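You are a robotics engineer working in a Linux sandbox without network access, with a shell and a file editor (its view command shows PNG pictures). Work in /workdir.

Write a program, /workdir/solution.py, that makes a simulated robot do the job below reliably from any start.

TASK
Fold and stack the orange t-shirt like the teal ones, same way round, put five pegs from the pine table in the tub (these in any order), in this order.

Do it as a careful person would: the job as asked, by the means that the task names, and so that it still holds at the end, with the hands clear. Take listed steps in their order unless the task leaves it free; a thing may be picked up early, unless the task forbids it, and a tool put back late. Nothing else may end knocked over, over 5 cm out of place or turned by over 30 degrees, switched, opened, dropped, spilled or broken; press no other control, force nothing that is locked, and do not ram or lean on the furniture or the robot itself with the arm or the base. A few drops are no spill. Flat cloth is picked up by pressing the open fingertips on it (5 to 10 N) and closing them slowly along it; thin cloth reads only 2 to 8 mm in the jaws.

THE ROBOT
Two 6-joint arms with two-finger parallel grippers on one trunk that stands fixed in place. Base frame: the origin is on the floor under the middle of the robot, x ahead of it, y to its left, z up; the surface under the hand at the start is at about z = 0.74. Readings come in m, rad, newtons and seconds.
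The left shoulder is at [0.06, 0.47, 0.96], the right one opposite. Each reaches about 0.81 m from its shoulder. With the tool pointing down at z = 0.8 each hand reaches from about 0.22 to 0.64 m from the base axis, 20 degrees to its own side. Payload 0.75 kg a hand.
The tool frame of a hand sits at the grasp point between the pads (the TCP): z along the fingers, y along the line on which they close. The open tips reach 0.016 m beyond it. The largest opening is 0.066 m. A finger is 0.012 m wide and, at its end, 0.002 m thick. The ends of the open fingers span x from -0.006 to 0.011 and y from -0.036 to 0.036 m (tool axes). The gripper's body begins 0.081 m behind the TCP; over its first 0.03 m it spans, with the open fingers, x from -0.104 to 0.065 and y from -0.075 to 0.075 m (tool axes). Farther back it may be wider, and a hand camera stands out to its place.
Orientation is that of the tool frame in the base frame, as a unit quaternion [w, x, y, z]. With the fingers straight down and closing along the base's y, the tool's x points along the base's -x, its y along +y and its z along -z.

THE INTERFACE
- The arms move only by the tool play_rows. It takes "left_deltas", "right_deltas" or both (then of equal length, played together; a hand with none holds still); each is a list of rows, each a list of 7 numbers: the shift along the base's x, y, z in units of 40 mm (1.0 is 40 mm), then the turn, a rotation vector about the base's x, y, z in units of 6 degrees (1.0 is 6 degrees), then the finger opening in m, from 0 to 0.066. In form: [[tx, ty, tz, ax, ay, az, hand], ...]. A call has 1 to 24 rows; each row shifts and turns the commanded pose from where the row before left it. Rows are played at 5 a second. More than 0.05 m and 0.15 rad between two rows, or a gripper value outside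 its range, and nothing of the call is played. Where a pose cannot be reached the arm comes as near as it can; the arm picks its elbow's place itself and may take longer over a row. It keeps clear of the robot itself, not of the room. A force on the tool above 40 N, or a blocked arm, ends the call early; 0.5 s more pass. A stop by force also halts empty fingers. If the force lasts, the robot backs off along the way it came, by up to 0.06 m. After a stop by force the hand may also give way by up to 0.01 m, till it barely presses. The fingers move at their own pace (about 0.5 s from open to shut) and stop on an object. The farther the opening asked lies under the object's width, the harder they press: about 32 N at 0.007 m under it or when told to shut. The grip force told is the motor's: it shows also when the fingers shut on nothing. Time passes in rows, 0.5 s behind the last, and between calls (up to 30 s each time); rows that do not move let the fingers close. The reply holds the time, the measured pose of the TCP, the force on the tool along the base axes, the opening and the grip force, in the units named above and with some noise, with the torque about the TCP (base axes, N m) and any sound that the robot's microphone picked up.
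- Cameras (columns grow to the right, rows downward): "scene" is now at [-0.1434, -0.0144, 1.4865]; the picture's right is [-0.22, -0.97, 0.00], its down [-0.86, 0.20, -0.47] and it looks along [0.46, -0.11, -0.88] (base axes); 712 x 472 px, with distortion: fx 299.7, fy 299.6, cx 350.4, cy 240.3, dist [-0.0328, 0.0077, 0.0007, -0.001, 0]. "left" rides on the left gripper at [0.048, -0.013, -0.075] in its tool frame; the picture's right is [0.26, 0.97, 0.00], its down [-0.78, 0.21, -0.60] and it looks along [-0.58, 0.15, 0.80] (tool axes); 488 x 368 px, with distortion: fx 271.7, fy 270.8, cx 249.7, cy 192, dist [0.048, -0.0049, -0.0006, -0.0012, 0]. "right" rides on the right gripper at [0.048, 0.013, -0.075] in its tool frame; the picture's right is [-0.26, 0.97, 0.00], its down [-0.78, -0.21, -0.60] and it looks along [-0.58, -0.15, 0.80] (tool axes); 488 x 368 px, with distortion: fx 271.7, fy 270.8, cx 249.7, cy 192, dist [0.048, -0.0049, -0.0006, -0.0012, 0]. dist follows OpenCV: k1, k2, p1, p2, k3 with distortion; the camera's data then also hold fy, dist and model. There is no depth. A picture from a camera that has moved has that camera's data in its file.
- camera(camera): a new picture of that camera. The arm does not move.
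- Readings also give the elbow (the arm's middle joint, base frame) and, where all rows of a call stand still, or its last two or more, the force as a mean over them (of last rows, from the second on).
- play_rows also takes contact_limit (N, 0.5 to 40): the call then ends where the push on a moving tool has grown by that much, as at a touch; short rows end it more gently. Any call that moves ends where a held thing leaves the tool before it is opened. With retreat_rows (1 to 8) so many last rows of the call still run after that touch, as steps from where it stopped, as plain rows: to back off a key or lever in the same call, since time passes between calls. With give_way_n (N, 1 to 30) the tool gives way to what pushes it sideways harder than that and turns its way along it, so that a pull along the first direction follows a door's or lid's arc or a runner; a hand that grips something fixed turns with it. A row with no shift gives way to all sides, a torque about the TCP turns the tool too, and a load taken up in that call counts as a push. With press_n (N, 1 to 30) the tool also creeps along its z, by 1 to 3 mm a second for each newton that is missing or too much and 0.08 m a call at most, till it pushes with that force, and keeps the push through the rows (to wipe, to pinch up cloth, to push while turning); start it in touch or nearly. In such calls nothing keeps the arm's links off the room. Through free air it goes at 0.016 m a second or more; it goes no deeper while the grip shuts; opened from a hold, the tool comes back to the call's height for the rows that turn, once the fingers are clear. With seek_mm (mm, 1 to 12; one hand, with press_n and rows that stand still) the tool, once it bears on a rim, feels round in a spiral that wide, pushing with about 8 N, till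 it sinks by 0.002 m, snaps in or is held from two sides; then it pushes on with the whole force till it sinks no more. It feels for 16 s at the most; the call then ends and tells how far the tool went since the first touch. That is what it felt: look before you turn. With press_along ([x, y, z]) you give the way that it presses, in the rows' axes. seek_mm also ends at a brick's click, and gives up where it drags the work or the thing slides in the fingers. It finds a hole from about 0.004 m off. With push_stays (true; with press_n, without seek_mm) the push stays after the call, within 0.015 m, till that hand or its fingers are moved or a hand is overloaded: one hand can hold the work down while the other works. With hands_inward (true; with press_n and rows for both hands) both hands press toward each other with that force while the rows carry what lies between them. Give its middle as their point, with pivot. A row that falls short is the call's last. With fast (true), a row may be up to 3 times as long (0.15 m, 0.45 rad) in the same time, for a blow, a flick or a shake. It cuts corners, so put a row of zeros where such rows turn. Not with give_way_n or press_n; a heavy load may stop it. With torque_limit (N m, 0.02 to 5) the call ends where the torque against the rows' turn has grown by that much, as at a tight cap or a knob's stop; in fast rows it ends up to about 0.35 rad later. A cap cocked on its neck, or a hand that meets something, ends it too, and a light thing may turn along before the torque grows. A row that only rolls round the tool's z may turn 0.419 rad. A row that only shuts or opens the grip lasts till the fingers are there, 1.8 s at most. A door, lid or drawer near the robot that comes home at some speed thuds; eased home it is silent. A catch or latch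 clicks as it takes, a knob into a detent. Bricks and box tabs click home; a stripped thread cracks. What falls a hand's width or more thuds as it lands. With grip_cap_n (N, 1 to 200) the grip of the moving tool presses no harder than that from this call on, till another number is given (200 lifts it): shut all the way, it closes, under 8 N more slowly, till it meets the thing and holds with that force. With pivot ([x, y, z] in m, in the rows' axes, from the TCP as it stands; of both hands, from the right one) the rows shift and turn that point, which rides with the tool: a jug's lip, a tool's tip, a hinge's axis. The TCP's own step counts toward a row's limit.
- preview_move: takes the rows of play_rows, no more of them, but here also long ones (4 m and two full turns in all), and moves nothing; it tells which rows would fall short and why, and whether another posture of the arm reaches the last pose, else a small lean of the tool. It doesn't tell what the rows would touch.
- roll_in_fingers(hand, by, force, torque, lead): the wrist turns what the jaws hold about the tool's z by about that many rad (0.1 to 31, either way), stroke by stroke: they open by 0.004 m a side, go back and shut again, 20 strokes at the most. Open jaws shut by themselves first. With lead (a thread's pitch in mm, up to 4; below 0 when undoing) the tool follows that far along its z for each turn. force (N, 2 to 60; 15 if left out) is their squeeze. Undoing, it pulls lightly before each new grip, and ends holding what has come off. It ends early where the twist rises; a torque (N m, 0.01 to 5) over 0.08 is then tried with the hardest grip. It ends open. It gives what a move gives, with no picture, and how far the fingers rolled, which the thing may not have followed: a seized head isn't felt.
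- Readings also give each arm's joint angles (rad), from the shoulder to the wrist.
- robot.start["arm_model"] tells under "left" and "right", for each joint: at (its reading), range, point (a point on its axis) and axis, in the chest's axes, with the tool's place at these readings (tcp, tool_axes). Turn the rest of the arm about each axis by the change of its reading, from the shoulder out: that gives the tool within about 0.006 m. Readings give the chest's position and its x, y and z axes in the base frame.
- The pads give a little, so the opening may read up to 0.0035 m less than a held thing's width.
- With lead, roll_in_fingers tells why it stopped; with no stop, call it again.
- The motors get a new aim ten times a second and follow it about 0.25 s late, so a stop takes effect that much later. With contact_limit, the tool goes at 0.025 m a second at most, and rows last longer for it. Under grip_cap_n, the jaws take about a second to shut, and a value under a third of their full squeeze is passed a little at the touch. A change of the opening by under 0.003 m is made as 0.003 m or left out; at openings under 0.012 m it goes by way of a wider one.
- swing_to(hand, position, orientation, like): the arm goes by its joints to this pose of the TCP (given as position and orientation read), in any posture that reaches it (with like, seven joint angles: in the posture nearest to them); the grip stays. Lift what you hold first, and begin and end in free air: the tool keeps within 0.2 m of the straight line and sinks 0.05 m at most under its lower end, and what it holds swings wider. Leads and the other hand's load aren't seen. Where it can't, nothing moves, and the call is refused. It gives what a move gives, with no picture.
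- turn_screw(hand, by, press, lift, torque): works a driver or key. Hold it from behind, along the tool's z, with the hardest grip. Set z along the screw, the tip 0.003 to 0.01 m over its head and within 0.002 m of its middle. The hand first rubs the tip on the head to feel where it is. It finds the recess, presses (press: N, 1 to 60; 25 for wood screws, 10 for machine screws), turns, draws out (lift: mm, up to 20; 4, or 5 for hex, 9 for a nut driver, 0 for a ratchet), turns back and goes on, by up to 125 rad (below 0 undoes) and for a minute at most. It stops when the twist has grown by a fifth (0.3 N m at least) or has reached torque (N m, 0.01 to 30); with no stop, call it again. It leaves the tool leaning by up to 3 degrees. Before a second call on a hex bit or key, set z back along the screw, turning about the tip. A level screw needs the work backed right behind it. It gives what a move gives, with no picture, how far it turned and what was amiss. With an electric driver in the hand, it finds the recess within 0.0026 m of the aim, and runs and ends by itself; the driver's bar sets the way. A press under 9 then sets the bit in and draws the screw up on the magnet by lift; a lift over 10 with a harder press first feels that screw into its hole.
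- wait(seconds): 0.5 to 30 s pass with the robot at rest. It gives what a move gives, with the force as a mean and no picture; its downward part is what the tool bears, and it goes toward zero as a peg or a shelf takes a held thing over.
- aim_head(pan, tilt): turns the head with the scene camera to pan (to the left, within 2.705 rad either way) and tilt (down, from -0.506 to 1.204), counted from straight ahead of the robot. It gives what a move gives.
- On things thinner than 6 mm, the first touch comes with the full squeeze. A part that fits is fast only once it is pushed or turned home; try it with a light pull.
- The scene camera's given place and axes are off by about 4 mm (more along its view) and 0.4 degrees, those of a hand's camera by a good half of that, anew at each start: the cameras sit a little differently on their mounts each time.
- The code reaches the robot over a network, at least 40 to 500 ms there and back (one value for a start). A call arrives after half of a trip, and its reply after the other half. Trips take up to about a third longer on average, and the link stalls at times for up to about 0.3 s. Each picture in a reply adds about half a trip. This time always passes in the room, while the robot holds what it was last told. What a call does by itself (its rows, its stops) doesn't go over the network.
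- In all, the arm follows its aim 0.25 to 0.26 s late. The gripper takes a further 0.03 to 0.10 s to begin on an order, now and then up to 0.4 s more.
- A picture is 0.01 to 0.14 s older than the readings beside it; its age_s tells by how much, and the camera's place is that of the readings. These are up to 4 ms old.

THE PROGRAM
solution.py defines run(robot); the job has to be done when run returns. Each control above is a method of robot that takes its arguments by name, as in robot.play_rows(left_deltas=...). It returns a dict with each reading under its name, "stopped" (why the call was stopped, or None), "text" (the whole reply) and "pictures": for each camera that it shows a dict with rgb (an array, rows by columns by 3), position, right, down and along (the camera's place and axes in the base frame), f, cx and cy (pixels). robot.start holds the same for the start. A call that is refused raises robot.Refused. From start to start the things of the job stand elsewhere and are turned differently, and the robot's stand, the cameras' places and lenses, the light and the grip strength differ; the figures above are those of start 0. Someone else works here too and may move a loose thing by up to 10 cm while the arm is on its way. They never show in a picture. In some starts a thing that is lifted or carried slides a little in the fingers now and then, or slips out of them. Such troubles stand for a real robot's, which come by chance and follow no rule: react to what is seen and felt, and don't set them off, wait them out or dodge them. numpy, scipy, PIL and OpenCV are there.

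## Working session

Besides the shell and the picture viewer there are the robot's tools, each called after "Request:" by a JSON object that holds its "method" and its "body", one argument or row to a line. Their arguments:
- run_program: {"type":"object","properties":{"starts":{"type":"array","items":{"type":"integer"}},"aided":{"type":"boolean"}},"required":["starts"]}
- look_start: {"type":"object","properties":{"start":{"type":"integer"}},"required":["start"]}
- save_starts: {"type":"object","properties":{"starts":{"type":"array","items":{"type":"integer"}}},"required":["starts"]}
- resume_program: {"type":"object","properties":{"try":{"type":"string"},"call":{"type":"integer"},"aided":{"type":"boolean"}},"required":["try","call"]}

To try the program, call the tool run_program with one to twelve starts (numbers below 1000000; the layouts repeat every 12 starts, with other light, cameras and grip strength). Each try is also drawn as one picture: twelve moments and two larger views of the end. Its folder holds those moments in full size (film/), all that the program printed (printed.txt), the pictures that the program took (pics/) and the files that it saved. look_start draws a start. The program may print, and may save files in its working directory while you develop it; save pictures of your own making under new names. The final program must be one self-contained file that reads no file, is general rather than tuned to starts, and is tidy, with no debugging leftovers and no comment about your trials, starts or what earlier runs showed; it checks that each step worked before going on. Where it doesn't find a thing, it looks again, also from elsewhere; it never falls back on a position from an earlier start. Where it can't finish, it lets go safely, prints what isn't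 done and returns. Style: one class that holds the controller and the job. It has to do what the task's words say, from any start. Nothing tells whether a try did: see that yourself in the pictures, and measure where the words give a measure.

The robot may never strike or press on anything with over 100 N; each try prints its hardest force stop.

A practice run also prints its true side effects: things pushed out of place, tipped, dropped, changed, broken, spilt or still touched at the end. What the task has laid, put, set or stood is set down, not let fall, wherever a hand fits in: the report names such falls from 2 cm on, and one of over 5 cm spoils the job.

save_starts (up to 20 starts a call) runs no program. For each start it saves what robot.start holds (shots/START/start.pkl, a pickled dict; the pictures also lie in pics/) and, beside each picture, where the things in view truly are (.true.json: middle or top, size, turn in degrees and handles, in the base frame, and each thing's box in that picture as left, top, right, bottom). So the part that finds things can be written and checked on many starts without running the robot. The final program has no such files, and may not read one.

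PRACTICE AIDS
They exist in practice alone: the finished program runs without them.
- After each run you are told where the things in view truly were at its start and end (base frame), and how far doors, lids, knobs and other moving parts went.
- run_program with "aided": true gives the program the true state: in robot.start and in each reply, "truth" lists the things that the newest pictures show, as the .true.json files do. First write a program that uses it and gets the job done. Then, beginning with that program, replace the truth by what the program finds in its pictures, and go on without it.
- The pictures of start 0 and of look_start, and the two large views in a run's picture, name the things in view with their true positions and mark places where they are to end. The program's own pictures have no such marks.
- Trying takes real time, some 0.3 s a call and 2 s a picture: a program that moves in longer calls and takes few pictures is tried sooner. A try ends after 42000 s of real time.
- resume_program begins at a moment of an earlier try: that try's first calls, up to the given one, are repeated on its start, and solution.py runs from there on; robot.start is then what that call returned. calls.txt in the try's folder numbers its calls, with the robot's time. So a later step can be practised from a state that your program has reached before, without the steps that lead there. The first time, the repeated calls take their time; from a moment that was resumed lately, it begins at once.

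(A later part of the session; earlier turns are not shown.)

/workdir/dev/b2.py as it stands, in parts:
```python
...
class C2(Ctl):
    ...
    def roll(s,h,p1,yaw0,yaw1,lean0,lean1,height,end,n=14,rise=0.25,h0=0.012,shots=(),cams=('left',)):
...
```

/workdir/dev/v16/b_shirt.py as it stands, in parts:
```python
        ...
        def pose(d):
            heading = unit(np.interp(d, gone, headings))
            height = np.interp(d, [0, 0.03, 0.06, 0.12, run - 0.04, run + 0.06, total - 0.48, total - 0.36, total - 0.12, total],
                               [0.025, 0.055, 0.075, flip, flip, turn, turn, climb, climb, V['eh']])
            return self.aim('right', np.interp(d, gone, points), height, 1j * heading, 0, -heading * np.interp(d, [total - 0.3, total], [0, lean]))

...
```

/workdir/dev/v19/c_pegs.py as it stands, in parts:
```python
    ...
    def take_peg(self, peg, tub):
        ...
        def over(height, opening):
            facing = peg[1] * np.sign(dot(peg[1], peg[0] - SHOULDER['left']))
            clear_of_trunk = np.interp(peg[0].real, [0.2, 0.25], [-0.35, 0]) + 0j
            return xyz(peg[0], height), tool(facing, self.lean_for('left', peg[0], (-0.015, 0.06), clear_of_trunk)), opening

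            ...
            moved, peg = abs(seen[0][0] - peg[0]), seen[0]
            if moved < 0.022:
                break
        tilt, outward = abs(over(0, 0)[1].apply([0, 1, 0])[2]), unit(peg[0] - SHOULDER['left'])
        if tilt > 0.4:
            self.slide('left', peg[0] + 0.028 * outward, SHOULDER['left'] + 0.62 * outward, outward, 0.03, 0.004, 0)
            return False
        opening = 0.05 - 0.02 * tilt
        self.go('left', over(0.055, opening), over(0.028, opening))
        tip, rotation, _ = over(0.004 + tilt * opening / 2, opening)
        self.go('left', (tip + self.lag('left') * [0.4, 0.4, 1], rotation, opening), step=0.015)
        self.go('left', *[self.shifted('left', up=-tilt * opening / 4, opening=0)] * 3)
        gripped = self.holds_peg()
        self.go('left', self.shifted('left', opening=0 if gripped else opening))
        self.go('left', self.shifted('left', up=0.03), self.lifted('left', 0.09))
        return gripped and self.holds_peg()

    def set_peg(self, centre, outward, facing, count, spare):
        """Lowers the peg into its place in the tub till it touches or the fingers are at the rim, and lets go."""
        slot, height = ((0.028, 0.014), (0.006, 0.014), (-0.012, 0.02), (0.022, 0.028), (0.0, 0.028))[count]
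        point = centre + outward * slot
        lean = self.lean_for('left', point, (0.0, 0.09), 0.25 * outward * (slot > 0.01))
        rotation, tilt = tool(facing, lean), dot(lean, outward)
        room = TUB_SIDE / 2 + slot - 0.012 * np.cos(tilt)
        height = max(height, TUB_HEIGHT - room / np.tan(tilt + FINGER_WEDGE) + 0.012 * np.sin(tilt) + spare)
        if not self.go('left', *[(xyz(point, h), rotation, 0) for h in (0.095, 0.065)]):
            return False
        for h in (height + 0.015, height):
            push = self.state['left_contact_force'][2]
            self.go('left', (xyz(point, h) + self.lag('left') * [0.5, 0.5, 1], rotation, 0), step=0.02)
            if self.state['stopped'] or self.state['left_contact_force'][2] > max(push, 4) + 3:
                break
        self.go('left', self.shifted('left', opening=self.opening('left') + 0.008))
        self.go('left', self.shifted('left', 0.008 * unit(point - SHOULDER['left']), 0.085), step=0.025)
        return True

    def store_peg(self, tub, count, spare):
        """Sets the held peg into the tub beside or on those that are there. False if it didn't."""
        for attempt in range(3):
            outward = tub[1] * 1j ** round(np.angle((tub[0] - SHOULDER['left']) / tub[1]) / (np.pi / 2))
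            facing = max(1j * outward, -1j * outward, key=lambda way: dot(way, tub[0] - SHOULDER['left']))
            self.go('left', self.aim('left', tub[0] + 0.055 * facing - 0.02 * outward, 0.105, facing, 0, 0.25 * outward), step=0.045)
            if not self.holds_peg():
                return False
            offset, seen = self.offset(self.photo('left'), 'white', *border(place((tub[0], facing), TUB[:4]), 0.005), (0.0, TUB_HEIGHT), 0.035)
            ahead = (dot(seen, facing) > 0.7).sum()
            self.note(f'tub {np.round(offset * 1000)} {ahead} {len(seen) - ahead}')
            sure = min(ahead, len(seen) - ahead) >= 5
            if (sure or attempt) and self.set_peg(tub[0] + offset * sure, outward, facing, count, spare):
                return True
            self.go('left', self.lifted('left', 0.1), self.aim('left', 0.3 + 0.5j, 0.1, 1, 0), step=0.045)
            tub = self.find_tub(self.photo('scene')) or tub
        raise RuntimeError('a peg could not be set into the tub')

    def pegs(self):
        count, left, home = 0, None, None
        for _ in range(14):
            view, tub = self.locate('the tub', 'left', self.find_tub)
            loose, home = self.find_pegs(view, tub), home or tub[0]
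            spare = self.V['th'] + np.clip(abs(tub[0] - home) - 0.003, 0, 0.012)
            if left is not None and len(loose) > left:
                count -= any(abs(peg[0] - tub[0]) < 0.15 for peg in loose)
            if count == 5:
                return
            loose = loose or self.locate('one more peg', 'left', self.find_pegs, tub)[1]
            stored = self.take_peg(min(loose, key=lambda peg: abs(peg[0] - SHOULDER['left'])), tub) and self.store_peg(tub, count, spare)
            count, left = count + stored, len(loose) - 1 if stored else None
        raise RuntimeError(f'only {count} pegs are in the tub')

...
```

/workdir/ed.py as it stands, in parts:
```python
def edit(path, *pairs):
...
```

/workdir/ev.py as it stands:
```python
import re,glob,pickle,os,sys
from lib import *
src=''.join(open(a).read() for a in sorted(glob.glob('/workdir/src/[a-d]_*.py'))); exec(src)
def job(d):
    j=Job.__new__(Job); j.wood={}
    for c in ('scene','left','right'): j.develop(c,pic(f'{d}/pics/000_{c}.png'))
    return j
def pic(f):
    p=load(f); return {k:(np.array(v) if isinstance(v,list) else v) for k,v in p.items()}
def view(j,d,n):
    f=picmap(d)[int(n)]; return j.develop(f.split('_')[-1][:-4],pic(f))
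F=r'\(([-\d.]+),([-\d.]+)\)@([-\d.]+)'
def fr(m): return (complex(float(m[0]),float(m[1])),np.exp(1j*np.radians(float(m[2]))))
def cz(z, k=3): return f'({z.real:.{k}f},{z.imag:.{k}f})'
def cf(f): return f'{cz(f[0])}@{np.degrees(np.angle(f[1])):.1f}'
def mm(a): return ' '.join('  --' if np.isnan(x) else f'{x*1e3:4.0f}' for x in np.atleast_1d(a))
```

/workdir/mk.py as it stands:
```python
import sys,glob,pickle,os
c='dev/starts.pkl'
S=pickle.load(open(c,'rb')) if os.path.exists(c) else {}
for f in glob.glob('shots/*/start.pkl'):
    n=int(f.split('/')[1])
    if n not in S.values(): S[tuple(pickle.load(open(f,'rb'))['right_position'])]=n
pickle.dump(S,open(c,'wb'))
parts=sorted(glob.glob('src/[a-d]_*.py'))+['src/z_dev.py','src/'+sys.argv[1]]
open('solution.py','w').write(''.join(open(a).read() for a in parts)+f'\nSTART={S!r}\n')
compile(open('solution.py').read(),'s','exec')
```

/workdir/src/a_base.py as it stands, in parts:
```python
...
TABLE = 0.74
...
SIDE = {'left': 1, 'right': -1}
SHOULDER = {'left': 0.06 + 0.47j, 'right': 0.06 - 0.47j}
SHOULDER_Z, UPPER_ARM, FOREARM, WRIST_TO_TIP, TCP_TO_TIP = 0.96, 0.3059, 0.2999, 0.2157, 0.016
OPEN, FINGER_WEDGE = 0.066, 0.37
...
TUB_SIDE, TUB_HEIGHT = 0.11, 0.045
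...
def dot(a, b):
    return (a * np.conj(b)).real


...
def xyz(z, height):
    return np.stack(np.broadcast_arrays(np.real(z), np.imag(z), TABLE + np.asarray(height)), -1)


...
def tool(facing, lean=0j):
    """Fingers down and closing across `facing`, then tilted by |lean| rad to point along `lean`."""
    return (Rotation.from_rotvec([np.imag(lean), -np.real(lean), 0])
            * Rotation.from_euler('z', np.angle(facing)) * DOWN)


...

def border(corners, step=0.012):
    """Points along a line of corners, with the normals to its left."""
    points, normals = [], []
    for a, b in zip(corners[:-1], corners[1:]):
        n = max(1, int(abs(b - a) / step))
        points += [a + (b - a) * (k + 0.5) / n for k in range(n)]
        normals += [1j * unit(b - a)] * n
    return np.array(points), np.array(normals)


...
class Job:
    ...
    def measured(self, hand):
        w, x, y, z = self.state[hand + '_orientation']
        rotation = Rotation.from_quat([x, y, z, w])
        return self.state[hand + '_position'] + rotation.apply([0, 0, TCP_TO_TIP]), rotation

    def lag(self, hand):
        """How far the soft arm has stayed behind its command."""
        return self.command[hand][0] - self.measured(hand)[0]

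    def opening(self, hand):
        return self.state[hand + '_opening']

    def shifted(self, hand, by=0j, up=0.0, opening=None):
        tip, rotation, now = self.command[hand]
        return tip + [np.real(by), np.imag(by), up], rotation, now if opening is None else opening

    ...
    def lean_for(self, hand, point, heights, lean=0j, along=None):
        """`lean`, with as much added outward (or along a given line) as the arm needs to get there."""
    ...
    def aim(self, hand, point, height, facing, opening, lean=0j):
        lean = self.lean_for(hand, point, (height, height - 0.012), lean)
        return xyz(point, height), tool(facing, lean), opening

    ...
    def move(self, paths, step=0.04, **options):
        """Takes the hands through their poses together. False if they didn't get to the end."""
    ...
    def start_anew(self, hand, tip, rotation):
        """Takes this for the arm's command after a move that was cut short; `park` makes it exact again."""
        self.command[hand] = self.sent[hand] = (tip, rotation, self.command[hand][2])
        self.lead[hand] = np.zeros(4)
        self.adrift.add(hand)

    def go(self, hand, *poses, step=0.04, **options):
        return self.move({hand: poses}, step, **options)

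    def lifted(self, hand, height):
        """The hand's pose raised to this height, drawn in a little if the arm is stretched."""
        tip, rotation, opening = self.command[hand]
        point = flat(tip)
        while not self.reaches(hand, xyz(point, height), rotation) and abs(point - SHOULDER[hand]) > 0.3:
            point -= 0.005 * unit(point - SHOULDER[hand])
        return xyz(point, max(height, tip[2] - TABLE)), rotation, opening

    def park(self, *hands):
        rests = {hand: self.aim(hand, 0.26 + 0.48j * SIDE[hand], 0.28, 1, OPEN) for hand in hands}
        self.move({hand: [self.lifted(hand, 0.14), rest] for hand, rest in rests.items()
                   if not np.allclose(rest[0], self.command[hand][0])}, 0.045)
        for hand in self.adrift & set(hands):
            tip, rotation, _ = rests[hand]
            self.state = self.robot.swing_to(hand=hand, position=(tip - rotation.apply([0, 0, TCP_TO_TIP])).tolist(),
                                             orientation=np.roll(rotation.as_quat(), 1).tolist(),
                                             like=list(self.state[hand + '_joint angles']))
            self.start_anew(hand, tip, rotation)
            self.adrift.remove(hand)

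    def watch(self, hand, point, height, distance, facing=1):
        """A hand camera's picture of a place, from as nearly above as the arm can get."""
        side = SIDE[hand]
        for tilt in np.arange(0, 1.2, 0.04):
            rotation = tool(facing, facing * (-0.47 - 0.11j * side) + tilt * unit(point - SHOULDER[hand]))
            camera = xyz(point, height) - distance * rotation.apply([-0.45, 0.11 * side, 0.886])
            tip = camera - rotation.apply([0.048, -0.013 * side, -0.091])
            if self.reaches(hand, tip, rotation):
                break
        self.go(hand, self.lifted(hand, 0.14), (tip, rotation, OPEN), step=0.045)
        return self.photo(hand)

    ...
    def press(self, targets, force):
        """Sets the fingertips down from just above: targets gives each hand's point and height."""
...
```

```bash
cd /workdir && for v in 12 13 14 15 16 17 18 19; do echo v$v; grep -v "^BASE\|^        \(hw\|R=\)" src/v$v.py | cut -c1-220; grep -o "du=[^ ]*" src/v$v.py | head -1; done; ls runs | cut -c1-3 | uniq -c | tr '\n' ' '; cat side.py
```

```text
v12
D = np.radians
        how=0.26, diag=D(38), diag1=D(45), hw=0.045, hL=0.035, hanchor=1, slack=0.0, collar=0.47, hx=0.19, ue=0.405,
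        tu=0, tL=0.035, tw=0.05, scoop=D(8), tanchor=1, rad=0.15, el=D(35), path='brush')}
STARTS = [0, 1, 2, 3, 4, 5, 7, 8, 9, 10, 11, 12]
def variant(n):
    k = STARTS.index(n); V = {}
    V.update([{}, dict(anchor=0), dict(end=(0.016, 0.034)), dict(lean=D(48), end=(0.018, 0.026))][k % 4])
    V.update({0: dict(how=0.26), 1: dict(how='two'), 7: dict(how='two'), 8: dict(how='pre'), 12: dict(how=0.29), 11: dict(how='pre')}.get(n, {}))
    V.update([{}, dict(hanchor=0)][k // 6])
    V.update([dict(path='brush'), dict(path='low'), dict(path='land')][k % 3])
    V.update([dict(tanchor=1), dict(tanchor=0, scoop=D(3))][k // 3 % 2])
    return V
du=0.018,
v13
D = np.radians
        diag=D(45), hw=0.036, hin=0.007-0.007j, hlean=D(15), taut=0.0, yaw=D(70), collar=0.48, hx=0.19, ue=0.39, lr=0.66,
        tu=0.003, tL=0.04, tw=0.055, scoop=D(8), tanchor=1, rad=0.145, el=D(35), path='brush')}
STARTS = [0, 1, 2, 3, 4, 5, 7, 8, 9, 10, 11, 6]
def variant(n):
    k = STARTS.index(n); V = {}
    V.update([{}, dict(diag=D(15), hin=0.004-0.008j, yaw=D(30)), dict(yaw=0, hw=0.042), dict(diag=D(25), hin=0.004-0.008j, yaw=D(60), taut=0.006)][k % 4])
    V.update([dict(path='brush'), dict(path='low'), dict(path='land')][k % 3])
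    V.update([{}, dict(tL=0.05, tw=0.064)][k // 6])
    return V
du=0.004,
v14
D = np.radians
T0, T1, T2, T3 = (0.0, 0.05, 0.035, 0), (0.61, 0.066, 0.045, 0), (0.3, 0.06, 0.042, 0), (0.12, 0.06, 0.045, 1)
        tu=-0.005, tries=[T0, T1], el=0.61, flip='W', cL=0.035, cw=0.05, run=0.27, entry=0.12, bulge=0.6, uh=0.13)}
STARTS = [0, 1, 2, 3, 4, 5, 6, 7, 8, 9, 10, 11]
def variant(n):
    k = STARTS.index(n); V = {}
    if k % 2: V.update(cap=dict(grip_cap_n=30))
    if k % 4 >= 2: V.update(anchor=0, w=0.042, line=0.098, end=(0.016, 0.026))
    V.update({0: dict(flip='U'), 7: dict(flip='U', uh=0.17), 10: dict(flip='U', uh=0.11), 5: dict(flip='U', uh=0.15),
              1: dict(tries=[T0, T1]), 2: dict(tries=[T1, T0]), 3: dict(tries=[T2, T1]), 4: dict(tries=[T3, T1]),
              6: dict(tries=[T0, T1]), 8: dict(tries=[T1, T0]), 9: dict(tries=[T2, T1]), 11: dict(tries=[T3, T1])}[n])
    return V
du=0.016,
v15
        cap={}, sl={}, only='shirt', stop='sides')}
def variant(n):
    k = [0, 1, 2, 3, 4, 5, 6, 7, 8, 9, 10, 11].index(n); V = {}
    H = [0.035, 0.05, 0.065]
    V.update(H=(H[k % 3], H[(k + 1) % 3]), bow=([0, -0.025][k // 3 % 2], [-0.025, 0][k // 3 % 2]))
    if k >= 6: V.update(w=0.032)
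    return V
du=0.016,
v16
        regrip='bb', hw=0.05, hL=0.035, hu=0.012, collar=0.49, hx=0.2, top=0.228, tl=0.84, ue=0.39, x0=0.245, comp=1,
        cL=0.035, cw=0.05, run=0.35, R=0.11, straight=0.16, uh=(0.1, 0.07, 0.105), eu=0.02, eh=0.066, el=0.5)}
def variant(n):
    k = n % 12; V = {}
    if k % 2: V.update(regrip='cb')
    if k % 4 >= 2: V.update(ro=0.008)
    V.update(uh=[(0.1, 0.09, 0.11), (0.085, 0.06, 0.1), (0.1, 0.06, 0.09)][k % 3])
    if k >= 6: V.update(el=0.0, eh=0.06)
    return V
du=0.016,
v17
        run=0.35, R=0.11, trail=0.1, straight=0.16, uh=(0.11, 0.095, 0.11), eu=0.005, eh=0.062, back=0.0, th=0)}
def variant(n):
    k = (n or 0) % 12; V = {}
    if k % 2: V.update(hs=0.04)
    if k % 4 >= 2: V.update(back=0.02, th=-0.004)
    return V
du=0.016,
v18
        run=0.35, R=0.11, trail=0.135, straight=0.16, uh=(0.11, 0.095, 0.11), eu=0.005, eh=0.065, back=0.0, th=0.004, peak=0.15)}
def variant(n):
    k = (n or 0) % 12; V = dict(peak=(0.13, 0.15, 0.17)[k % 3])
    if k % 4 < 2: V.update(hs=0.04)
    return V
du=0.016,
v19
        run=0.35, R=0.11, trail=0.124, straight=0.16, uh=(0.095, 0.11), eu=0.005, eh=0.065, back=0.0, th=0.004, peak=0.135,
        fd=(0, 0.04, 0.1, 0.2, 0.35), fh=(0.06, 0.085, 0.11, 0.11, 0.11), ft=(0,) * 5, fl=(0, -0.3, -0.7, -0.5, -0.2), reach=0.67, snaps=(), late=(0.38, 0.31, 0.24, 0.17, 0.06))}
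def variant(n):
    k = (n or 0) % 12; V = dict(only='shirt')
    if k % 2: V.update(R=0.08, straight=0.22, reach=0.68)
    if k % 4 >= 2: V.update(uh=(0.08, 0.1), hs=0)
    return V
du=0.016,
      1 002       1 003       4 004      12 006       1 007      12 008      12 009      12 010      12 011      12 012      12 013      12 014      12 015      12 016      12 017      12 019       1 020       1 021       1 022       1 023       1 024      12 025      12 027      12 028 import sys,os; sys.path.insert(0,'/workdir')
from ev import *
rows=[]
for d in sys.argv[1:]:
    d='runs/'+d; L=open(d+'/log.txt').read(); pm=picmap(d); a=[];b=[]; off=min(k for k in pm if k>0)-min(int(x) for x in re.findall(r'FIND #(\d+)',L))
    for m in re.finditer(r'tip=\[([-\d.]+),([-\d.]+),([-\d.]+)\].* L=(\d+).* o=([\d.]+).*\n(?: +!!.*\n)* +SNAP carry (\d+)\n +SNAP side (\d+)',L):
        x,y=float(m[1]),float(m[2]); x=0.5*x+0.22
        im=ortho(load(pm[int(m[6])+off]),0.785,x-0.165,x+0.165,y-0.17,y+0.17,0.0017)[:190,:190]; a.append(np.clip(im*(200/np.percentile(im[...,0],90)),0,255).astype(np.uint8))
        im=load(pm[int(m[7])+off])['rgb']; b.append(cv2.resize(im[:157:-1,400:60:-1],(190,120),interpolation=cv2.INTER_AREA))
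    rows+=[np.hstack(a),np.hstack(b)]
save('/tmp/a.png',np.vstack(rows))
```

```bash
cd /workdir && grep -h "stopped in" runs/02*/log.txt | cut -c1-520 | head -5; for d in runs/028_* runs/019_*; do echo ${d#*/} $(grep -c "scene tub" $d/log.txt) $(grep -c "^slide" $d/log.txt) $(grep " peg " $d/log.txt | awk '{print $5}' | tr '\n' ' ') $(grep "^store_peg" $d/log.txt | grep -o " o=[0-9.]*" | tr -d '\n o'); done
```

```text
park      #127 t=220/1948 l tip=[0.773,0.262,0.114] lag=[0,0,8] L=46 F=[-37,11,0] o=62.7 g=0 stopped in row 2 (left hand): the force on the tool passed its limit at 40 N (the readings are from after the stop); the commanded pose is now the measured one
028_start60 7 6 (-5-2j) [] (-4-2j) (-10-4j) (-8-8j) (-4-1j) =14.9=14.5=16.5=14.2=17.5
028_start61 6 12 (8+0j) (6-4j) (9-2j) (5-6j) (7-4j) =16.0=15.6=16.4=16.4=16.8
028_start62 6 12 (-9-7j) (-6-5j) (-6-6j) (-10-4j) (-2+5j) =15.3=14.7=15.8=15.8=14.1
028_start63 9 15 (-9-5j) (-7+1j) (-6+3j) (2+6j) (1+1j) (-1-1j) (-2-3j) (-3-4j) =15.4=15.6=15.0=16.5=14.9
028_start64 6 9 (-11-5j) (5+2j) (9-0j) (2-4j) (11+6j) =16.2=15.5=15.5=16.6=14.8
028_start65 7 6 (87-16j) (3+6j) (-4-12j) (-6-8j) (-6-9j) (3-8j) (-4-10j) =16.5=15.2=15.8=16.0=16.8
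028_start66 6 3 (-1-1j) (-7-2j) -2j -0j (-3-1j) =16.1=16.4=15.8=15.8=15.8
028_start67 6 6 (-18-3j) (-12+0j) (-14-2j) (-9+1j) (-15-1j) =16.3=15.8=15.6=15.4=16.1
028_start68 8 6 (-13-3j) (-6-3j) (-5-3j) (-13-3j) (-13-7j) (-16-6j) (-15-9j) =16.0=15.6=15.5=16.0=15.0
028_start69 6 9 (6-1j) (9+4j) (1-0j) (1-2j) (-2-4j) =16.5=16.1=15.4=15.8=15.9
028_start70 7 12 (-9-9j) (-2-7j) (-7-11j) (-11-10j) (-12-13j) =15.8=16.2=16.2=16.2=15.8=15.8=16.6
028_start71 7 6 (-4+4j) (-7+8j) 9j (-12+4j) (-8+3j) =15.7=15.7=15.7=15.1=15.4=17.1=15.4
019_start24 6 6 (2-3j) -1j (-1-3j) (3-2j) (4-1j) =15.0=14.7=15.7=15.0=16.4
019_start25 6 9 (-5-13j) (-9-8j) (-6-12j) (-5-6j) (-5-10j) =15.7=16.0=15.7=17.1=17.3
019_start26 6 12 (-18-5j) (-22+0j) 2j (-20-4j) (-19-1j) (-11+8j) =16.0=15.6=14.8=16.0=14.4
019_start27 10 15 (-6-9j) (-5-5j) (-6-6j) (-4-8j) (-7-11j) (-7-12j) (-2-11j) (-5-13j) (-6-8j) =15.6=15.6=15.2=16.0=15.2
019_start28 6 9 (-12-20j) (-1+1j) (3-18j) (4-15j) (-0-18j) (6-16j) =15.6=16.4=15.6=15.6=16.0
019_start29 7 9 (-10-12j) (-13-6j) (-18-8j) (-17-5j) (-14-3j) (-16-5j) =16.2=15.6=15.3=15.0=15.6
019_start30 6 12 (-4-11j) (-10-14j) (-5-13j) (-6-12j) (-6-14j) =16.2=16.0=15.5=15.1=15.8
019_start31 6 9 (-14-1j) (-14+4j) (-16+5j) (-12+2j) (-18+0j) =16.8=16.4=15.3=14.9=16.6
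019_start32 7 6 (-5+3j) (-5-1j) (-5+0j) (-10-3j) (-11+0j) (-15+5j) =16.6=15.2=14.8=17.0=12.9
019_start33 6 9 (7+13j) (6+16j) 13j (-1+11j) (-2+10j) =15.6=16.0=15.6=16.3=15.6
019_start34 7 12 (-8+1j) (-1+1j) (-5+3j) (-12+4j) (-10+3j) =15.4=15.8=15.8=16.1=16.3=16.3=16.3
019_start35 6 6 (3+10j) (1+12j) (6+14j) (-2+10j) (1+8j) =16.2=15.6=14.8=16.7=14.3
```

```bash
cd /workdir && for s in 70 71; do grep -E "tub |store_peg|PEEK.*white" runs/028_start$s/log.txt | cut -c1-130; echo; done; grep -E " peg |^slide.* l |scene tub" runs/028_start63/log.txt | cut -c1-130;  grep -E " peg |^slide.* l |scene tub" runs/028_start68/log.txt | cut -c1-130
```

```text
   NOTE #126 scene tub 0.761+0.339j 0.60 0.97
store_peg #135 t=220/1881 l tip=[0.751,0.287,0.092] lag=[2,-6,13] L=41 F=[-28,9,2] o=15.8 g=34 
   PEEK #136 left white 64 [6, 15] (-4.6,-16.7)
   NOTE #136 tub (-5-17j) 15 6
   NOTE #143 scene tub 0.765+0.343j 0.51 0.92
store_peg #152 t=243/1903 l tip=[0.755,0.288,0.096] lag=[1,-2,9] L=42 F=[-29,8,2] o=16.2 g=33 
   PEEK #153 left white 66 [3, 16] (-4.5,-17.2)
   NOTE #153 tub (-4-17j) 16 3
store_peg #154 t=247/1907 l tip=[0.291,0.499,0.101] lag=[9,1,-1] L=1 F=[11,1,-6] o=16.2 g=33 
   NOTE #155 scene tub 0.765+0.343j 0.50 0.92
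store_peg #156 t=250/1911 l tip=[0.751,0.283,0.093] lag=[5,2,12] L=42 F=[-28,9,3] o=16.2 g=33 
   PEEK #157 left white 65 [6, 14] (-4.0,-18.1)
   NOTE #157 tub (-4-18j) 14 6
   NOTE #164 scene tub 0.763+0.344j 0.42 0.97
store_peg #173 t=273/1932 l tip=[0.75,0.282,0.095] lag=[3,4,10] L=41 F=[-26,8,3] o=15.8 g=33 
   PEEK #174 left white 66 [10, 15] (-5.5,-17.9)
   NOTE #174 tub (-5-18j) 15 10
   NOTE #181 scene tub 0.760+0.342j 0.41 1.00
store_peg #190 t=297/1953 l tip=[0.749,0.287,0.094] lag=[1,-2,11] L=40 F=[-27,7,3] o=15.8 g=34 
   PEEK #191 left white 65 [12, 16] (-5.1,-17.7)
   NOTE #191 tub (-5-18j) 16 12
   NOTE #198 scene tub 0.766+0.343j 0.40 0.92
store_peg #207 t=320/1975 l tip=[0.756,0.29,0.094] lag=[1,-5,11] L=43 F=[-26,7,4] o=16.6 g=33 
   PEEK #208 left white 66 [12, 18] (-7.2,-18.2)
   NOTE #208 tub (-7-18j) 18 12
   NOTE #215 scene tub 0.775+0.345j 0.40 0.78

   NOTE #115 scene tub 0.734+0.296j 0.75 0.92
store_peg #124 t=228/1852 l tip=[0.743,0.354,0.096] lag=[2,0,9] L=35 F=[-26,3,0] o=15.7 g=22 
   PEEK #125 left white 65 [4, 15] (-24.0,-12.8)
   NOTE #125 tub (-24-13j) 15 4
store_peg #126 t=232/1857 l tip=[0.294,0.5,0.101] lag=[6,0,-1] L=1 F=[12,0,-6] o=15.7 g=22 
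   NOTE #127 scene tub 0.735+0.296j 0.75 0.94
store_peg #128 t=236/1862 l tip=[0.741,0.349,0.095] lag=[4,5,10] L=35 F=[-26,4,1] o=15.7 g=22 
   PEEK #129 left white 66 [6, 16] (-24.3,-12.9)
   NOTE #129 tub (-24-13j) 16 6
   NOTE #136 scene tub 0.729+0.298j 0.68 0.97
store_peg #145 t=265/1887 l tip=[0.735,0.361,0.097] lag=[3,-5,8] L=32 F=[-26,2,1] o=15.1 g=22 
   PEEK #146 left white 63 [5, 15] (-23.7,-12.2)
   NOTE #146 tub (-24-12j) 15 5
   NOTE #153 scene tub 0.718+0.302j 0.63 0.92
store_peg #162 t=295/1914 l tip=[0.724,0.364,0.096] lag=[5,-5,9] L=30 F=[-25,3,1] o=15.4 g=22 
   PEEK #163 left white 63 [6, 16] (-24.8,-11.0)
   NOTE #163 tub (-25-11j) 16 6
   NOTE #170 scene tub 0.711+0.305j 0.62 1.00
store_peg #179 t=324/1939 l tip=[0.722,0.365,0.095] lag=[1,-3,10] L=28 F=[-24,2,3] o=17.1 g=22 
   PEEK #180 left white 65 [5, 16] (-24.6,-10.5)
   NOTE #180 tub (-25-11j) 16 5
   NOTE #187 scene tub 0.711+0.305j 0.60 1.00
store_peg #196 t=352/1962 l tip=[0.72,0.364,0.097] lag=[4,-2,8] L=29 F=[-22,2,3] o=15.4 g=22 
   PEEK #197 left white 63 [6, 16] (-24.9,-11.0)
   NOTE #197 tub (-25-11j) 16 6
   NOTE #204 scene tub 0.711+0.305j 0.58 0.97

   NOTE #123 scene tub 0.703+0.416j 0.63 0.89
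   NOTE #126 peg 2 (-9-5j)
   NOTE #140 scene tub 0.704+0.416j 0.51 0.92
   NOTE #143 peg 2 (-7+1j)
   NOTE #157 scene tub 0.703+0.416j 0.43 0.94
   NOTE #160 peg 1 (-6+3j)
   NOTE #174 scene tub 0.703+0.417j 0.43 0.94
   NOTE #177 peg 1 (2+6j)
   NOTE #191 scene tub 0.703+0.417j 0.41 0.92
   NOTE #194 peg 1 (1+1j)
   NOTE #201 scene tub 0.703+0.416j 0.42 0.94
   NOTE #204 peg 1 (-1-1j)
   NOTE #211 scene tub 0.703+0.416j 0.41 0.94
   NOTE #214 peg 1 (-2-3j)
slide     #215 t=355/2063 l tip=[0.688,0.098,0.028] lag=[5,3,11] L=48 F=[-21,14,8] o=29.8 g=0 
slide     #218 t=360/2067 l tip=[0.592,0.161,0.012] lag=[3,-3,4] L=48 F=[15,-9,-10] o=29.8 g=0 
slide     #219 t=361/2068 l tip=[0.592,0.16,0.064] lag=[4,-2,6] L=47 F=[14,-9,-10] o=29.8 g=0 
   NOTE #222 scene tub 0.703+0.417j 0.42 0.92
   NOTE #225 peg 1 (-3-4j)
   NOTE #239 scene tub 0.703+0.416j 0.41 0.92
   NOTE #114 scene tub 0.707+0.307j 0.62 1.00
   NOTE #117 peg 2 (-13-3j)
   NOTE #131 scene tub 0.708+0.308j 0.51 1.00
   NOTE #134 peg 2 (-6-3j)
   NOTE #148 scene tub 0.707+0.308j 0.45 1.00
   NOTE #151 peg 2 (-5-3j)
   NOTE #165 scene tub 0.698+0.308j 0.42 0.97
   NOTE #168 peg 2 (-13-3j)
   NOTE #182 scene tub 0.698+0.308j 0.37 0.97
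   NOTE #185 peg 1 (-13-7j)
   NOTE #192 scene tub 0.698+0.308j 0.38 1.00
   NOTE #195 peg 1 (-16-6j)
   NOTE #202 scene tub 0.699+0.307j 0.37 0.97
   NOTE #205 peg 1 (-15-9j)
   NOTE #219 scene tub 0.698+0.307j 0.37 0.92
```

```bash
cd /workdir && grep -A38 "#191 scene tub" runs/028_start63/log.txt | cut -c1-130;  grep -A34 "#182 scene tub" runs/028_start68/log.txt | cut -c1-130
```

```text
   NOTE #191 scene tub 0.703+0.417j 0.41 0.92
take_peg  #192 t=318/2040 l tip=[0.645,0.142,0.11] lag=[4,2,10] L=27 F=[-25,15,-1] o=66.0 g=0 
take_peg  #193 t=319/2040 l tip=[0.64,0.144,0.036] lag=[9,0,14] L=26 F=[5,-3,6] o=66.0 g=0 
   NOTE #194 peg 1 (1+1j)
take_peg  #195 t=321/2042 l tip=[0.641,0.146,0.015] lag=[9,-1,13] L=26 F=[5,-3,6] o=43.0 g=0 
take_peg  #196 t=322/2042 l tip=[0.649,0.147,0.016] lag=[5,-3,8] L=27 F=[-26,14,4] o=43.0 g=0 
take_peg  #197 t=323/2043 l tip=[0.654,0.145,0.018] lag=[0,-1,2] L=28 F=[-22,12,9] o=0.0 g=26 
take_peg  #198 t=325/2044 l tip=[0.655,0.145,0.018] lag=[-1,0,2] L=28 F=[-4,1,-1] o=42.3 g=0 
take_peg  #199 t=326/2045 l tip=[0.644,0.152,0.064] lag=[6,-5,26] L=25 F=[25,-15,-6] o=42.3 g=0 
park      #200 t=330/2047 l tip=[0.256,0.478,0.28] lag=[4,2,0] L=1 F=[11,-2,3] o=66.0 g=0 
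   NOTE #201 scene tub 0.703+0.416j 0.42 0.94
take_peg  #202 t=334/2050 l tip=[0.651,0.134,0.112] lag=[7,2,8] L=30 F=[-24,15,0] o=66.0 g=0 
take_peg  #203 t=335/2051 l tip=[0.648,0.134,0.033] lag=[9,2,17] L=30 F=[1,-1,6] o=66.0 g=0 
   NOTE #204 peg 1 (-1-1j)
take_peg  #205 t=337/2052 l tip=[0.647,0.136,0.012] lag=[9,0,16] L=30 F=[-4,2,9] o=42.1 g=0 
take_peg  #206 t=338/2053 l tip=[0.655,0.136,0.017] lag=[6,0,11] L=30 F=[-24,14,4] o=42.0 g=0 
take_peg  #207 t=339/2054 l tip=[0.657,0.135,0.015] lag=[3,0,9] L=31 F=[-23,13,7] o=0.0 g=24 
take_peg  #208 t=340/2055 l tip=[0.658,0.135,0.015] lag=[2,1,8] L=31 F=[-9,3,4] o=42.8 g=0 
take_peg  #209 t=342/2055 l tip=[0.649,0.141,0.062] lag=[7,-3,28] L=29 F=[25,-15,-7] o=42.8 g=0 
park      #210 t=346/2057 l tip=[0.255,0.478,0.28] lag=[5,2,0] L=1 F=[11,-2,4] o=65.8 g=0 
   NOTE #211 scene tub 0.703+0.416j 0.41 0.94
take_peg  #212 t=350/2060 l tip=[0.667,0.117,0.108] lag=[5,1,12] L=38 F=[-23,15,1] o=65.8 g=0 
take_peg  #213 t=351/2061 l tip=[0.664,0.118,0.033] lag=[9,0,17] L=38 F=[5,-2,5] o=65.8 g=0 
   NOTE #214 peg 1 (-2-3j)
slide     #215 t=355/2063 l tip=[0.688,0.098,0.028] lag=[5,3,11] L=48 F=[-21,14,8] o=29.8 g=0 
press     #216 t=356/2064 l tip=[0.695,0.098,0.017] lag=[1,4,0] L=49 F=[-19,11,10] o=29.7 g=0 
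slide     #218 t=360/2067 l tip=[0.592,0.161,0.012] lag=[3,-3,4] L=48 F=[15,-9,-10] o=29.8 g=0 
slide     #219 t=361/2068 l tip=[0.592,0.16,0.064] lag=[4,-2,6] L=47 F=[14,-9,-10] o=29.8 g=0 
park      #220 t=364/2070 l tip=[0.26,0.474,0.291] lag=[0,6,-11] L=1 F=[3,-2,-7] o=65.8 g=0 
   SWING left [ 1.  1. -1.] [-0.047, -0.527, 0.0, 2.14, 0.002, 1.534, -0.047] None
   NOTE #222 scene tub 0.703+0.417j 0.42 0.92
take_peg  #223 t=369/2074 l tip=[0.619,0.153,0.105] lag=[9,-1,15] L=20 F=[-24,14,0] o=65.8 g=0 
take_peg  #224 t=371/2075 l tip=[0.617,0.153,0.029] lag=[11,-2,21] L=20 F=[4,-2,6] o=65.8 g=0 
   NOTE #225 peg 1 (-3-4j)
take_peg  #226 t=372/2076 l tip=[0.614,0.151,0.007] lag=[11,-3,21] L=18 F=[4,-1,6] o=49.8 g=0 
take_peg  #227 t=373/2077 l tip=[0.622,0.148,0.01] lag=[8,-2,16] L=19 F=[-26,14,3] o=49.8 g=0 
take_peg  #228 t=374/2078 l tip=[0.623,0.147,0.01] lag=[6,-1,15] L=19 F=[-28,14,5] o=14.9 g=33 
take_peg  #229 t=375/2079 l tip=[0.623,0.147,0.01] lag=[6,-1,15] L=19 F=[-26,14,4] o=14.9 g=32 
take_peg  #230 t=377/2080 l tip=[0.611,0.155,0.062] lag=[10,-4,28] L=17 F=[25,-14,-5] o=14.9 g=33 
   NOTE #182 scene tub 0.698+0.308j 0.37 0.97
take_peg  #183 t=274/1932 l tip=[0.588,0.068,0.117] lag=[4,1,3] L=24 F=[-25,18,-2] o=66.0 g=0 
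take_peg  #184 t=275/1933 l tip=[0.586,0.069,0.037] lag=[6,0,13] L=24 F=[6,-3,4] o=66.0 g=0 
   NOTE #185 peg 1 (-13-7j)
take_peg  #186 t=277/1934 l tip=[0.57,0.063,0.015] lag=[8,-1,13] L=23 F=[7,-3,4] o=47.9 g=0 
take_peg  #187 t=277/1934 l tip=[0.579,0.063,0.013] lag=[3,-2,7] L=24 F=[-20,14,5] o=47.9 g=0 
take_peg  #188 t=279/1935 l tip=[0.583,0.061,0.017] lag=[0,0,1] L=25 F=[-20,16,6] o=0.0 g=22 
take_peg  #189 t=280/1937 l tip=[0.582,0.062,0.017] lag=[0,-1,1] L=25 F=[-18,14,0] o=48.6 g=0 
take_peg  #190 t=282/1938 l tip=[0.572,0.07,0.07] lag=[6,-6,20] L=22 F=[24,-18,-6] o=48.6 g=0 
park      #191 t=286/1940 l tip=[0.256,0.479,0.287] lag=[4,1,-7] L=1 F=[10,-1,4] o=65.6 g=0 
   NOTE #192 scene tub 0.698+0.308j 0.38 1.00
take_peg  #193 t=289/1943 l tip=[0.606,0.053,0.114] lag=[6,2,6] L=32 F=[-22,19,-1] o=65.6 g=0 
take_peg  #194 t=291/1944 l tip=[0.602,0.055,0.036] lag=[9,0,14] L=32 F=[4,-4,5] o=65.6 g=0 
   NOTE #195 peg 1 (-16-6j)
take_peg  #196 t=292/1945 l tip=[0.586,0.049,0.013] lag=[10,-1,15] L=29 F=[0,0,4] o=48.6 g=0 
take_peg  #197 t=293/1946 l tip=[0.597,0.051,0.013] lag=[3,-3,8] L=30 F=[-23,18,4] o=48.6 g=0 
take_peg  #198 t=294/1947 l tip=[0.601,0.05,0.018] lag=[-2,-2,2] L=31 F=[-2,1,6] o=0.0 g=24 
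take_peg  #199 t=295/1948 l tip=[0.601,0.051,0.018] lag=[-1,-3,2] L=31 F=[-10,7,-1] o=48.5 g=0 
take_peg  #200 t=297/1949 l tip=[0.59,0.06,0.07] lag=[6,-8,20] L=29 F=[23,-18,-6] o=48.5 g=0 
park      #201 t=300/1951 l tip=[0.259,0.478,0.284] lag=[1,2,-4] L=1 F=[10,0,6] o=65.5 g=0 
   NOTE #202 scene tub 0.699+0.307j 0.37 0.97
take_peg  #203 t=305/1954 l tip=[0.637,0.04,0.111] lag=[2,-1,9] L=48 F=[-22,18,1] o=65.5 g=0 
take_peg  #204 t=306/1955 l tip=[0.631,0.041,0.04] lag=[8,-1,10] L=47 F=[-11,8,6] o=65.5 g=0 
   NOTE #205 peg 1 (-15-9j)
take_peg  #206 t=307/1956 l tip=[0.618,0.03,0.025] lag=[6,0,3] L=43 F=[-19,15,6] o=48.5 g=0 
take_peg  #207 t=308/1957 l tip=[0.623,0.031,0.004] lag=[4,-1,4] L=44 F=[-21,16,8] o=48.5 g=0 
take_peg  #208 t=309/1958 l tip=[0.624,0.03,0.006] lag=[2,0,1] L=44 F=[-2,0,6] o=15.0 g=31 
take_peg  #209 t=310/1959 l tip=[0.624,0.03,0.006] lag=[2,0,1] L=44 F=[-3,0,6] o=15.0 g=31 
take_peg  #210 t=311/1960 l tip=[0.62,0.034,0.066] lag=[6,-4,24] L=41 F=[-3,3,-8] o=15.0 g=31 
store_peg #211 t=314/1962 l tip=[0.693,0.253,0.098] lag=[1,-4,7] L=28 F=[-28,11,0] o=15.0 g=32 
   PEEK #212 left white 63 [9, 16] (-25.4,-7.2)
   NOTE #212 tub (-25-7j) 16 9
set_peg   #213 t=315/1964 l tip=[0.668,0.304,0.057] lag=[5,-4,8] L=16 F=[6,-3,4] o=15.0 g=31 
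set_peg   #214 t=316/1965 l tip=[0.674,0.3,0.048] lag=[1,-3,3] L=17 F=[-26,7,3] o=15.0 g=31 
set_peg   #215 t=317/1967 l tip=[0.67,0.301,0.026] lag=[4,-2,4] L=17 F=[19,-4,10] o=15.0 g=31 
```

```bash
cd /workdir && mkdir -p dev/v21 && cp src/[a-c]_*.py src/z_dev.py dev/v21/ && cat ed.py && python3 - <<'E'
from ed import edit
edit('src/a_base.py', ("    def park(self, *hands):", "    def watch("), '''    def park(self, *hands):
        """Takes the hands out of the scene camera's way."""
        rests = {hand: self.aim(hand, 0.26 + 0.48j * SIDE[hand], 0.28, 1, OPEN) for hand in hands}
        if not any(self.move({hand: [self.lifted(hand, 0.14), rest] for hand, rest in rests.items()
                              if not np.allclose(rest[0], self.command[hand][0])}, step) for step in (0.045, 0.02, 0.01, 0.01)):
            raise RuntimeError('an arm is blocked')
        for hand in self.adrift & set(hands):
            tip, rotation, _ = rests[hand]
            self.state = self.robot.swing_to(hand=hand, position=(tip - rotation.apply([0, 0, TCP_TO_TIP])).tolist(),
                                             orientation=np.roll(rotation.as_quat(), 1).tolist(),
                                             like=list(self.state[hand + '_joint angles']))
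            self.start_anew(hand, *(self.measured(hand) if self.state['stopped'] else (tip, rotation)))
            self.adrift.remove(hand)

''')
edit('src/c_pegs.py', '''        self.go('left', over(0.055, opening), over(0.028, opening))
        tip, rotation, _ = over(0.004 + tilt * opening / 2, opening)
        self.go('left', (tip + self.lag('left') * [0.4, 0.4, 1], rotation, opening), step=0.015)
''', '''        grip = over(0.003 + tilt * opening / 2, opening)
        self.go('left', withdrawn(grip, 0.05), withdrawn(grip, 0.024))
        self.press({'left': (peg[0], grip[0][2] - TABLE)}, 5)
''',
("        point = centre + outward * slot\n", "        self.go('left', self.shifted('left', opening=self.opening('left') + 0.008))"),
'''        slot = np.clip(0.73 - abs(centre - SHOULDER['left']), -0.025, slot)
        point = centre + outward * slot
        lean = self.lean_for('left', point, (0.0, 0.09), 0.25 * outward * (slot > 0.01))
        rotation, tilt = tool(facing, lean), dot(lean, outward)
        room = TUB_SIDE / 2 + slot - 0.012 * np.cos(tilt)
        height = np.clip(TUB_HEIGHT - room / np.tan(tilt + FINGER_WEDGE) + 0.012 * np.sin(tilt) + spare, height, 0.05)
        goal = xyz(point, height), rotation, 0
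        if not self.go('left', withdrawn(goal, 0.1 - height), withdrawn(goal, 0.07 - height)):
            return False
        for rise in (0.015, 0):
            push = self.state['left_contact_force'][2]
            self.go('left', (withdrawn(goal, rise)[0] + self.lag('left') * [0.5, 0.5, 1], rotation, 0), step=0.02)
            if self.state['left_contact_force'][2] > max(push, 4) + 3:
                break
''', "sure = min(ahead, len(seen) - ahead) >= 5", "sure = min(ahead, len(seen) - ahead) >= 3",
"np.clip(abs(tub[0] - home) - 0.003, 0, 0.012)", "np.clip(abs(tub[0] - home) - 0.003, 0, 0.02)")
edit('src/a_base.py', "def border(corners", '''def withdrawn(pose, rise):
    """The pose drawn back along the fingers till it is so much higher."""
    fingers = pose[1].apply([0, 0, 1])
    return pose[0] + rise * fingers / fingers[2], pose[1], pose[2]


def border(corners''')
E
cat > src/v22.py <<'E'
BASE = {'w': 0.036, 'in': 0.0, **dict(line=(0.091, 0.096), du=0.016, H=(0.055, 0.06), bow=(0, -0.012), end=(0.027, 0.028), lean=0.61, ro=0.012, sweep=0.04, sdir=0.3,
        hw=0.05, hL=0.035, hu=0.012, collar=0.49, hx=0.2, top=0.228, tl=0.84, ue=0.35, x0=0.243, comp=1, hs=0, hv=0.0,
        R=0.08, trail=0.124, straight=0.22, reach=0.68, uh=0.098, eu=0.007, th=0.004, a0=0.2, K=(1.0, 1.5))}
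def variant(n):
    k = (n or 0) % 12; V = dict()
    if k % 2: V.update(du=0.027, line=(0.089, 0.094))
    return V
E
sed -n 55,85p src/c_pegs.py
```

```text
def edit(path, *pairs):
    s=open(path).read()
    for a,b in zip(pairs[::2],pairs[1::2]):
        if isinstance(a,tuple):
            assert s.count(a[0])==1,(s.count(a[0]),a[0]); i=s.index(a[0]); k=s.index(a[1],i+1) if a[1] else len(s); s=s[:i]+b+s[k:]
        else:
            assert s.count(a)==1,(s.count(a),a); s=s.replace(a,b)
    open(path,'w').write(s)
        grip = over(0.003 + tilt * opening / 2, opening)
        self.go('left', withdrawn(grip, 0.05), withdrawn(grip, 0.024))
        self.press({'left': (peg[0], grip[0][2] - TABLE)}, 5)
        self.go('left', *[self.shifted('left', up=-tilt * opening / 4, opening=0)] * 3)
        gripped = self.holds_peg()
        self.go('left', self.shifted('left', opening=0 if gripped else opening))
        self.go('left', self.shifted('left', up=0.03), self.lifted('left', 0.09))
        return gripped and self.holds_peg()

    def set_peg(self, centre, outward, facing, count, spare):
        """Lowers the peg into its place in the tub till it touches or the fingers are at the rim, and lets go."""
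        slot, height = ((0.028, 0.014), (0.006, 0.014), (-0.012, 0.02), (0.022, 0.028), (0.0, 0.028))[count]
        slot = np.clip(0.73 - abs(centre - SHOULDER['left']), -0.025, slot)
        point = centre + outward * slot
        lean = self.lean_for('left', point, (0.0, 0.09), 0.25 * outward * (slot > 0.01))
        rotation, tilt = tool(facing, lean), dot(lean, outward)
        room = TUB_SIDE / 2 + slot - 0.012 * np.cos(tilt)
        height = np.clip(TUB_HEIGHT - room / np.tan(tilt + FINGER_WEDGE) + 0.012 * np.sin(tilt) + spare, height, 0.05)
        goal = xyz(point, height), rotation, 0
        if not self.go('left', withdrawn(goal, 0.1 - height), withdrawn(goal, 0.07 - height)):
            return False
        for rise in (0.015, 0):
            push = self.state['left_contact_force'][2]
            self.go('left', (withdrawn(goal, rise)[0] + self.lag('left') * [0.5, 0.5, 1], rotation, 0), step=0.02)
            if self.state['left_contact_force'][2] > max(push, 4) + 3:
                break
        self.go('left', self.shifted('left', opening=self.opening('left') + 0.008))
        self.go('left', self.shifted('left', 0.008 * unit(point - SHOULDER['left']), 0.085), step=0.025)
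        return True

    def store_peg(self, tub, count, spare):
```

Request:
{"method": "save_starts", "body": {
  "starts": [72,73,74,75,76,77,78,79,80,81,82,83,84,85,86,87,88,89,90,91]
}}

```text
shots/72: start.pkl, pics/000_scene.true.json, pics/000_right.true.json, pics/000_left.true.json
shots/73: start.pkl, pics/000_scene.true.json, pics/000_right.true.json, pics/000_left.true.json
shots/74: start.pkl, pics/000_scene.true.json, pics/000_right.true.json, pics/000_left.true.json
shots/75: start.pkl, pics/000_scene.true.json, pics/000_right.true.json, pics/000_left.true.json
shots/76: start.pkl, pics/000_scene.true.json, pics/000_right.true.json, pics/000_left.true.json
shots/77: start.pkl, pics/000_scene.true.json, pics/000_right.true.json, pics/000_left.true.json
shots/78: start.pkl, pics/000_scene.true.json, pics/000_right.true.json, pics/000_left.true.json
shots/79: start.pkl, pics/000_scene.true.json, pics/000_right.true.json, pics/000_left.true.json
shots/80: start.pkl, pics/000_scene.true.json, pics/000_right.true.json, pics/000_left.true.json
shots/81: start.pkl, pics/000_scene.true.json, pics/000_right.true.json, pics/000_left.true.json
shots/82: start.pkl, pics/000_scene.true.json, pics/000_right.true.json, pics/000_left.true.json
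shots/83: start.pkl, pics/000_scene.true.json, pics/000_right.true.json, pics/000_left.true.json
shots/84: start.pkl, pics/000_scene.true.json, pics/000_right.true.json, pics/000_left.true.json
shots/85: start.pkl, pics/000_scene.true.json, pics/000_right.true.json, pics/000_left.true.json
shots/86: start.pkl, pics/000_scene.true.json, pics/000_right.true.json, pics/000_left.true.json
shots/87: start.pkl, pics/000_scene.true.json, pics/000_right.true.json, pics/000_left.true.json
shots/88: start.pkl, pics/000_scene.true.json, pics/000_right.true.json, pics/000_left.true.json
shots/89: start.pkl, pics/000_scene.true.json, pics/000_right.true.json, pics/000_left.true.json
shots/90: start.pkl, pics/000_scene.true.json, pics/000_right.true.json, pics/000_left.true.json
shots/91: start.pkl, pics/000_scene.true.json, pics/000_right.true.json, pics/000_left.true.json
```

```bash
cd /workdir && python3 mk.py v22.py && python3 dry.py 0,3 | tail -5
```

```text
0 rows 1255
Not done: putting five pegs in the tub; only 0 pegs are in the tub.
3 rows 1290
```

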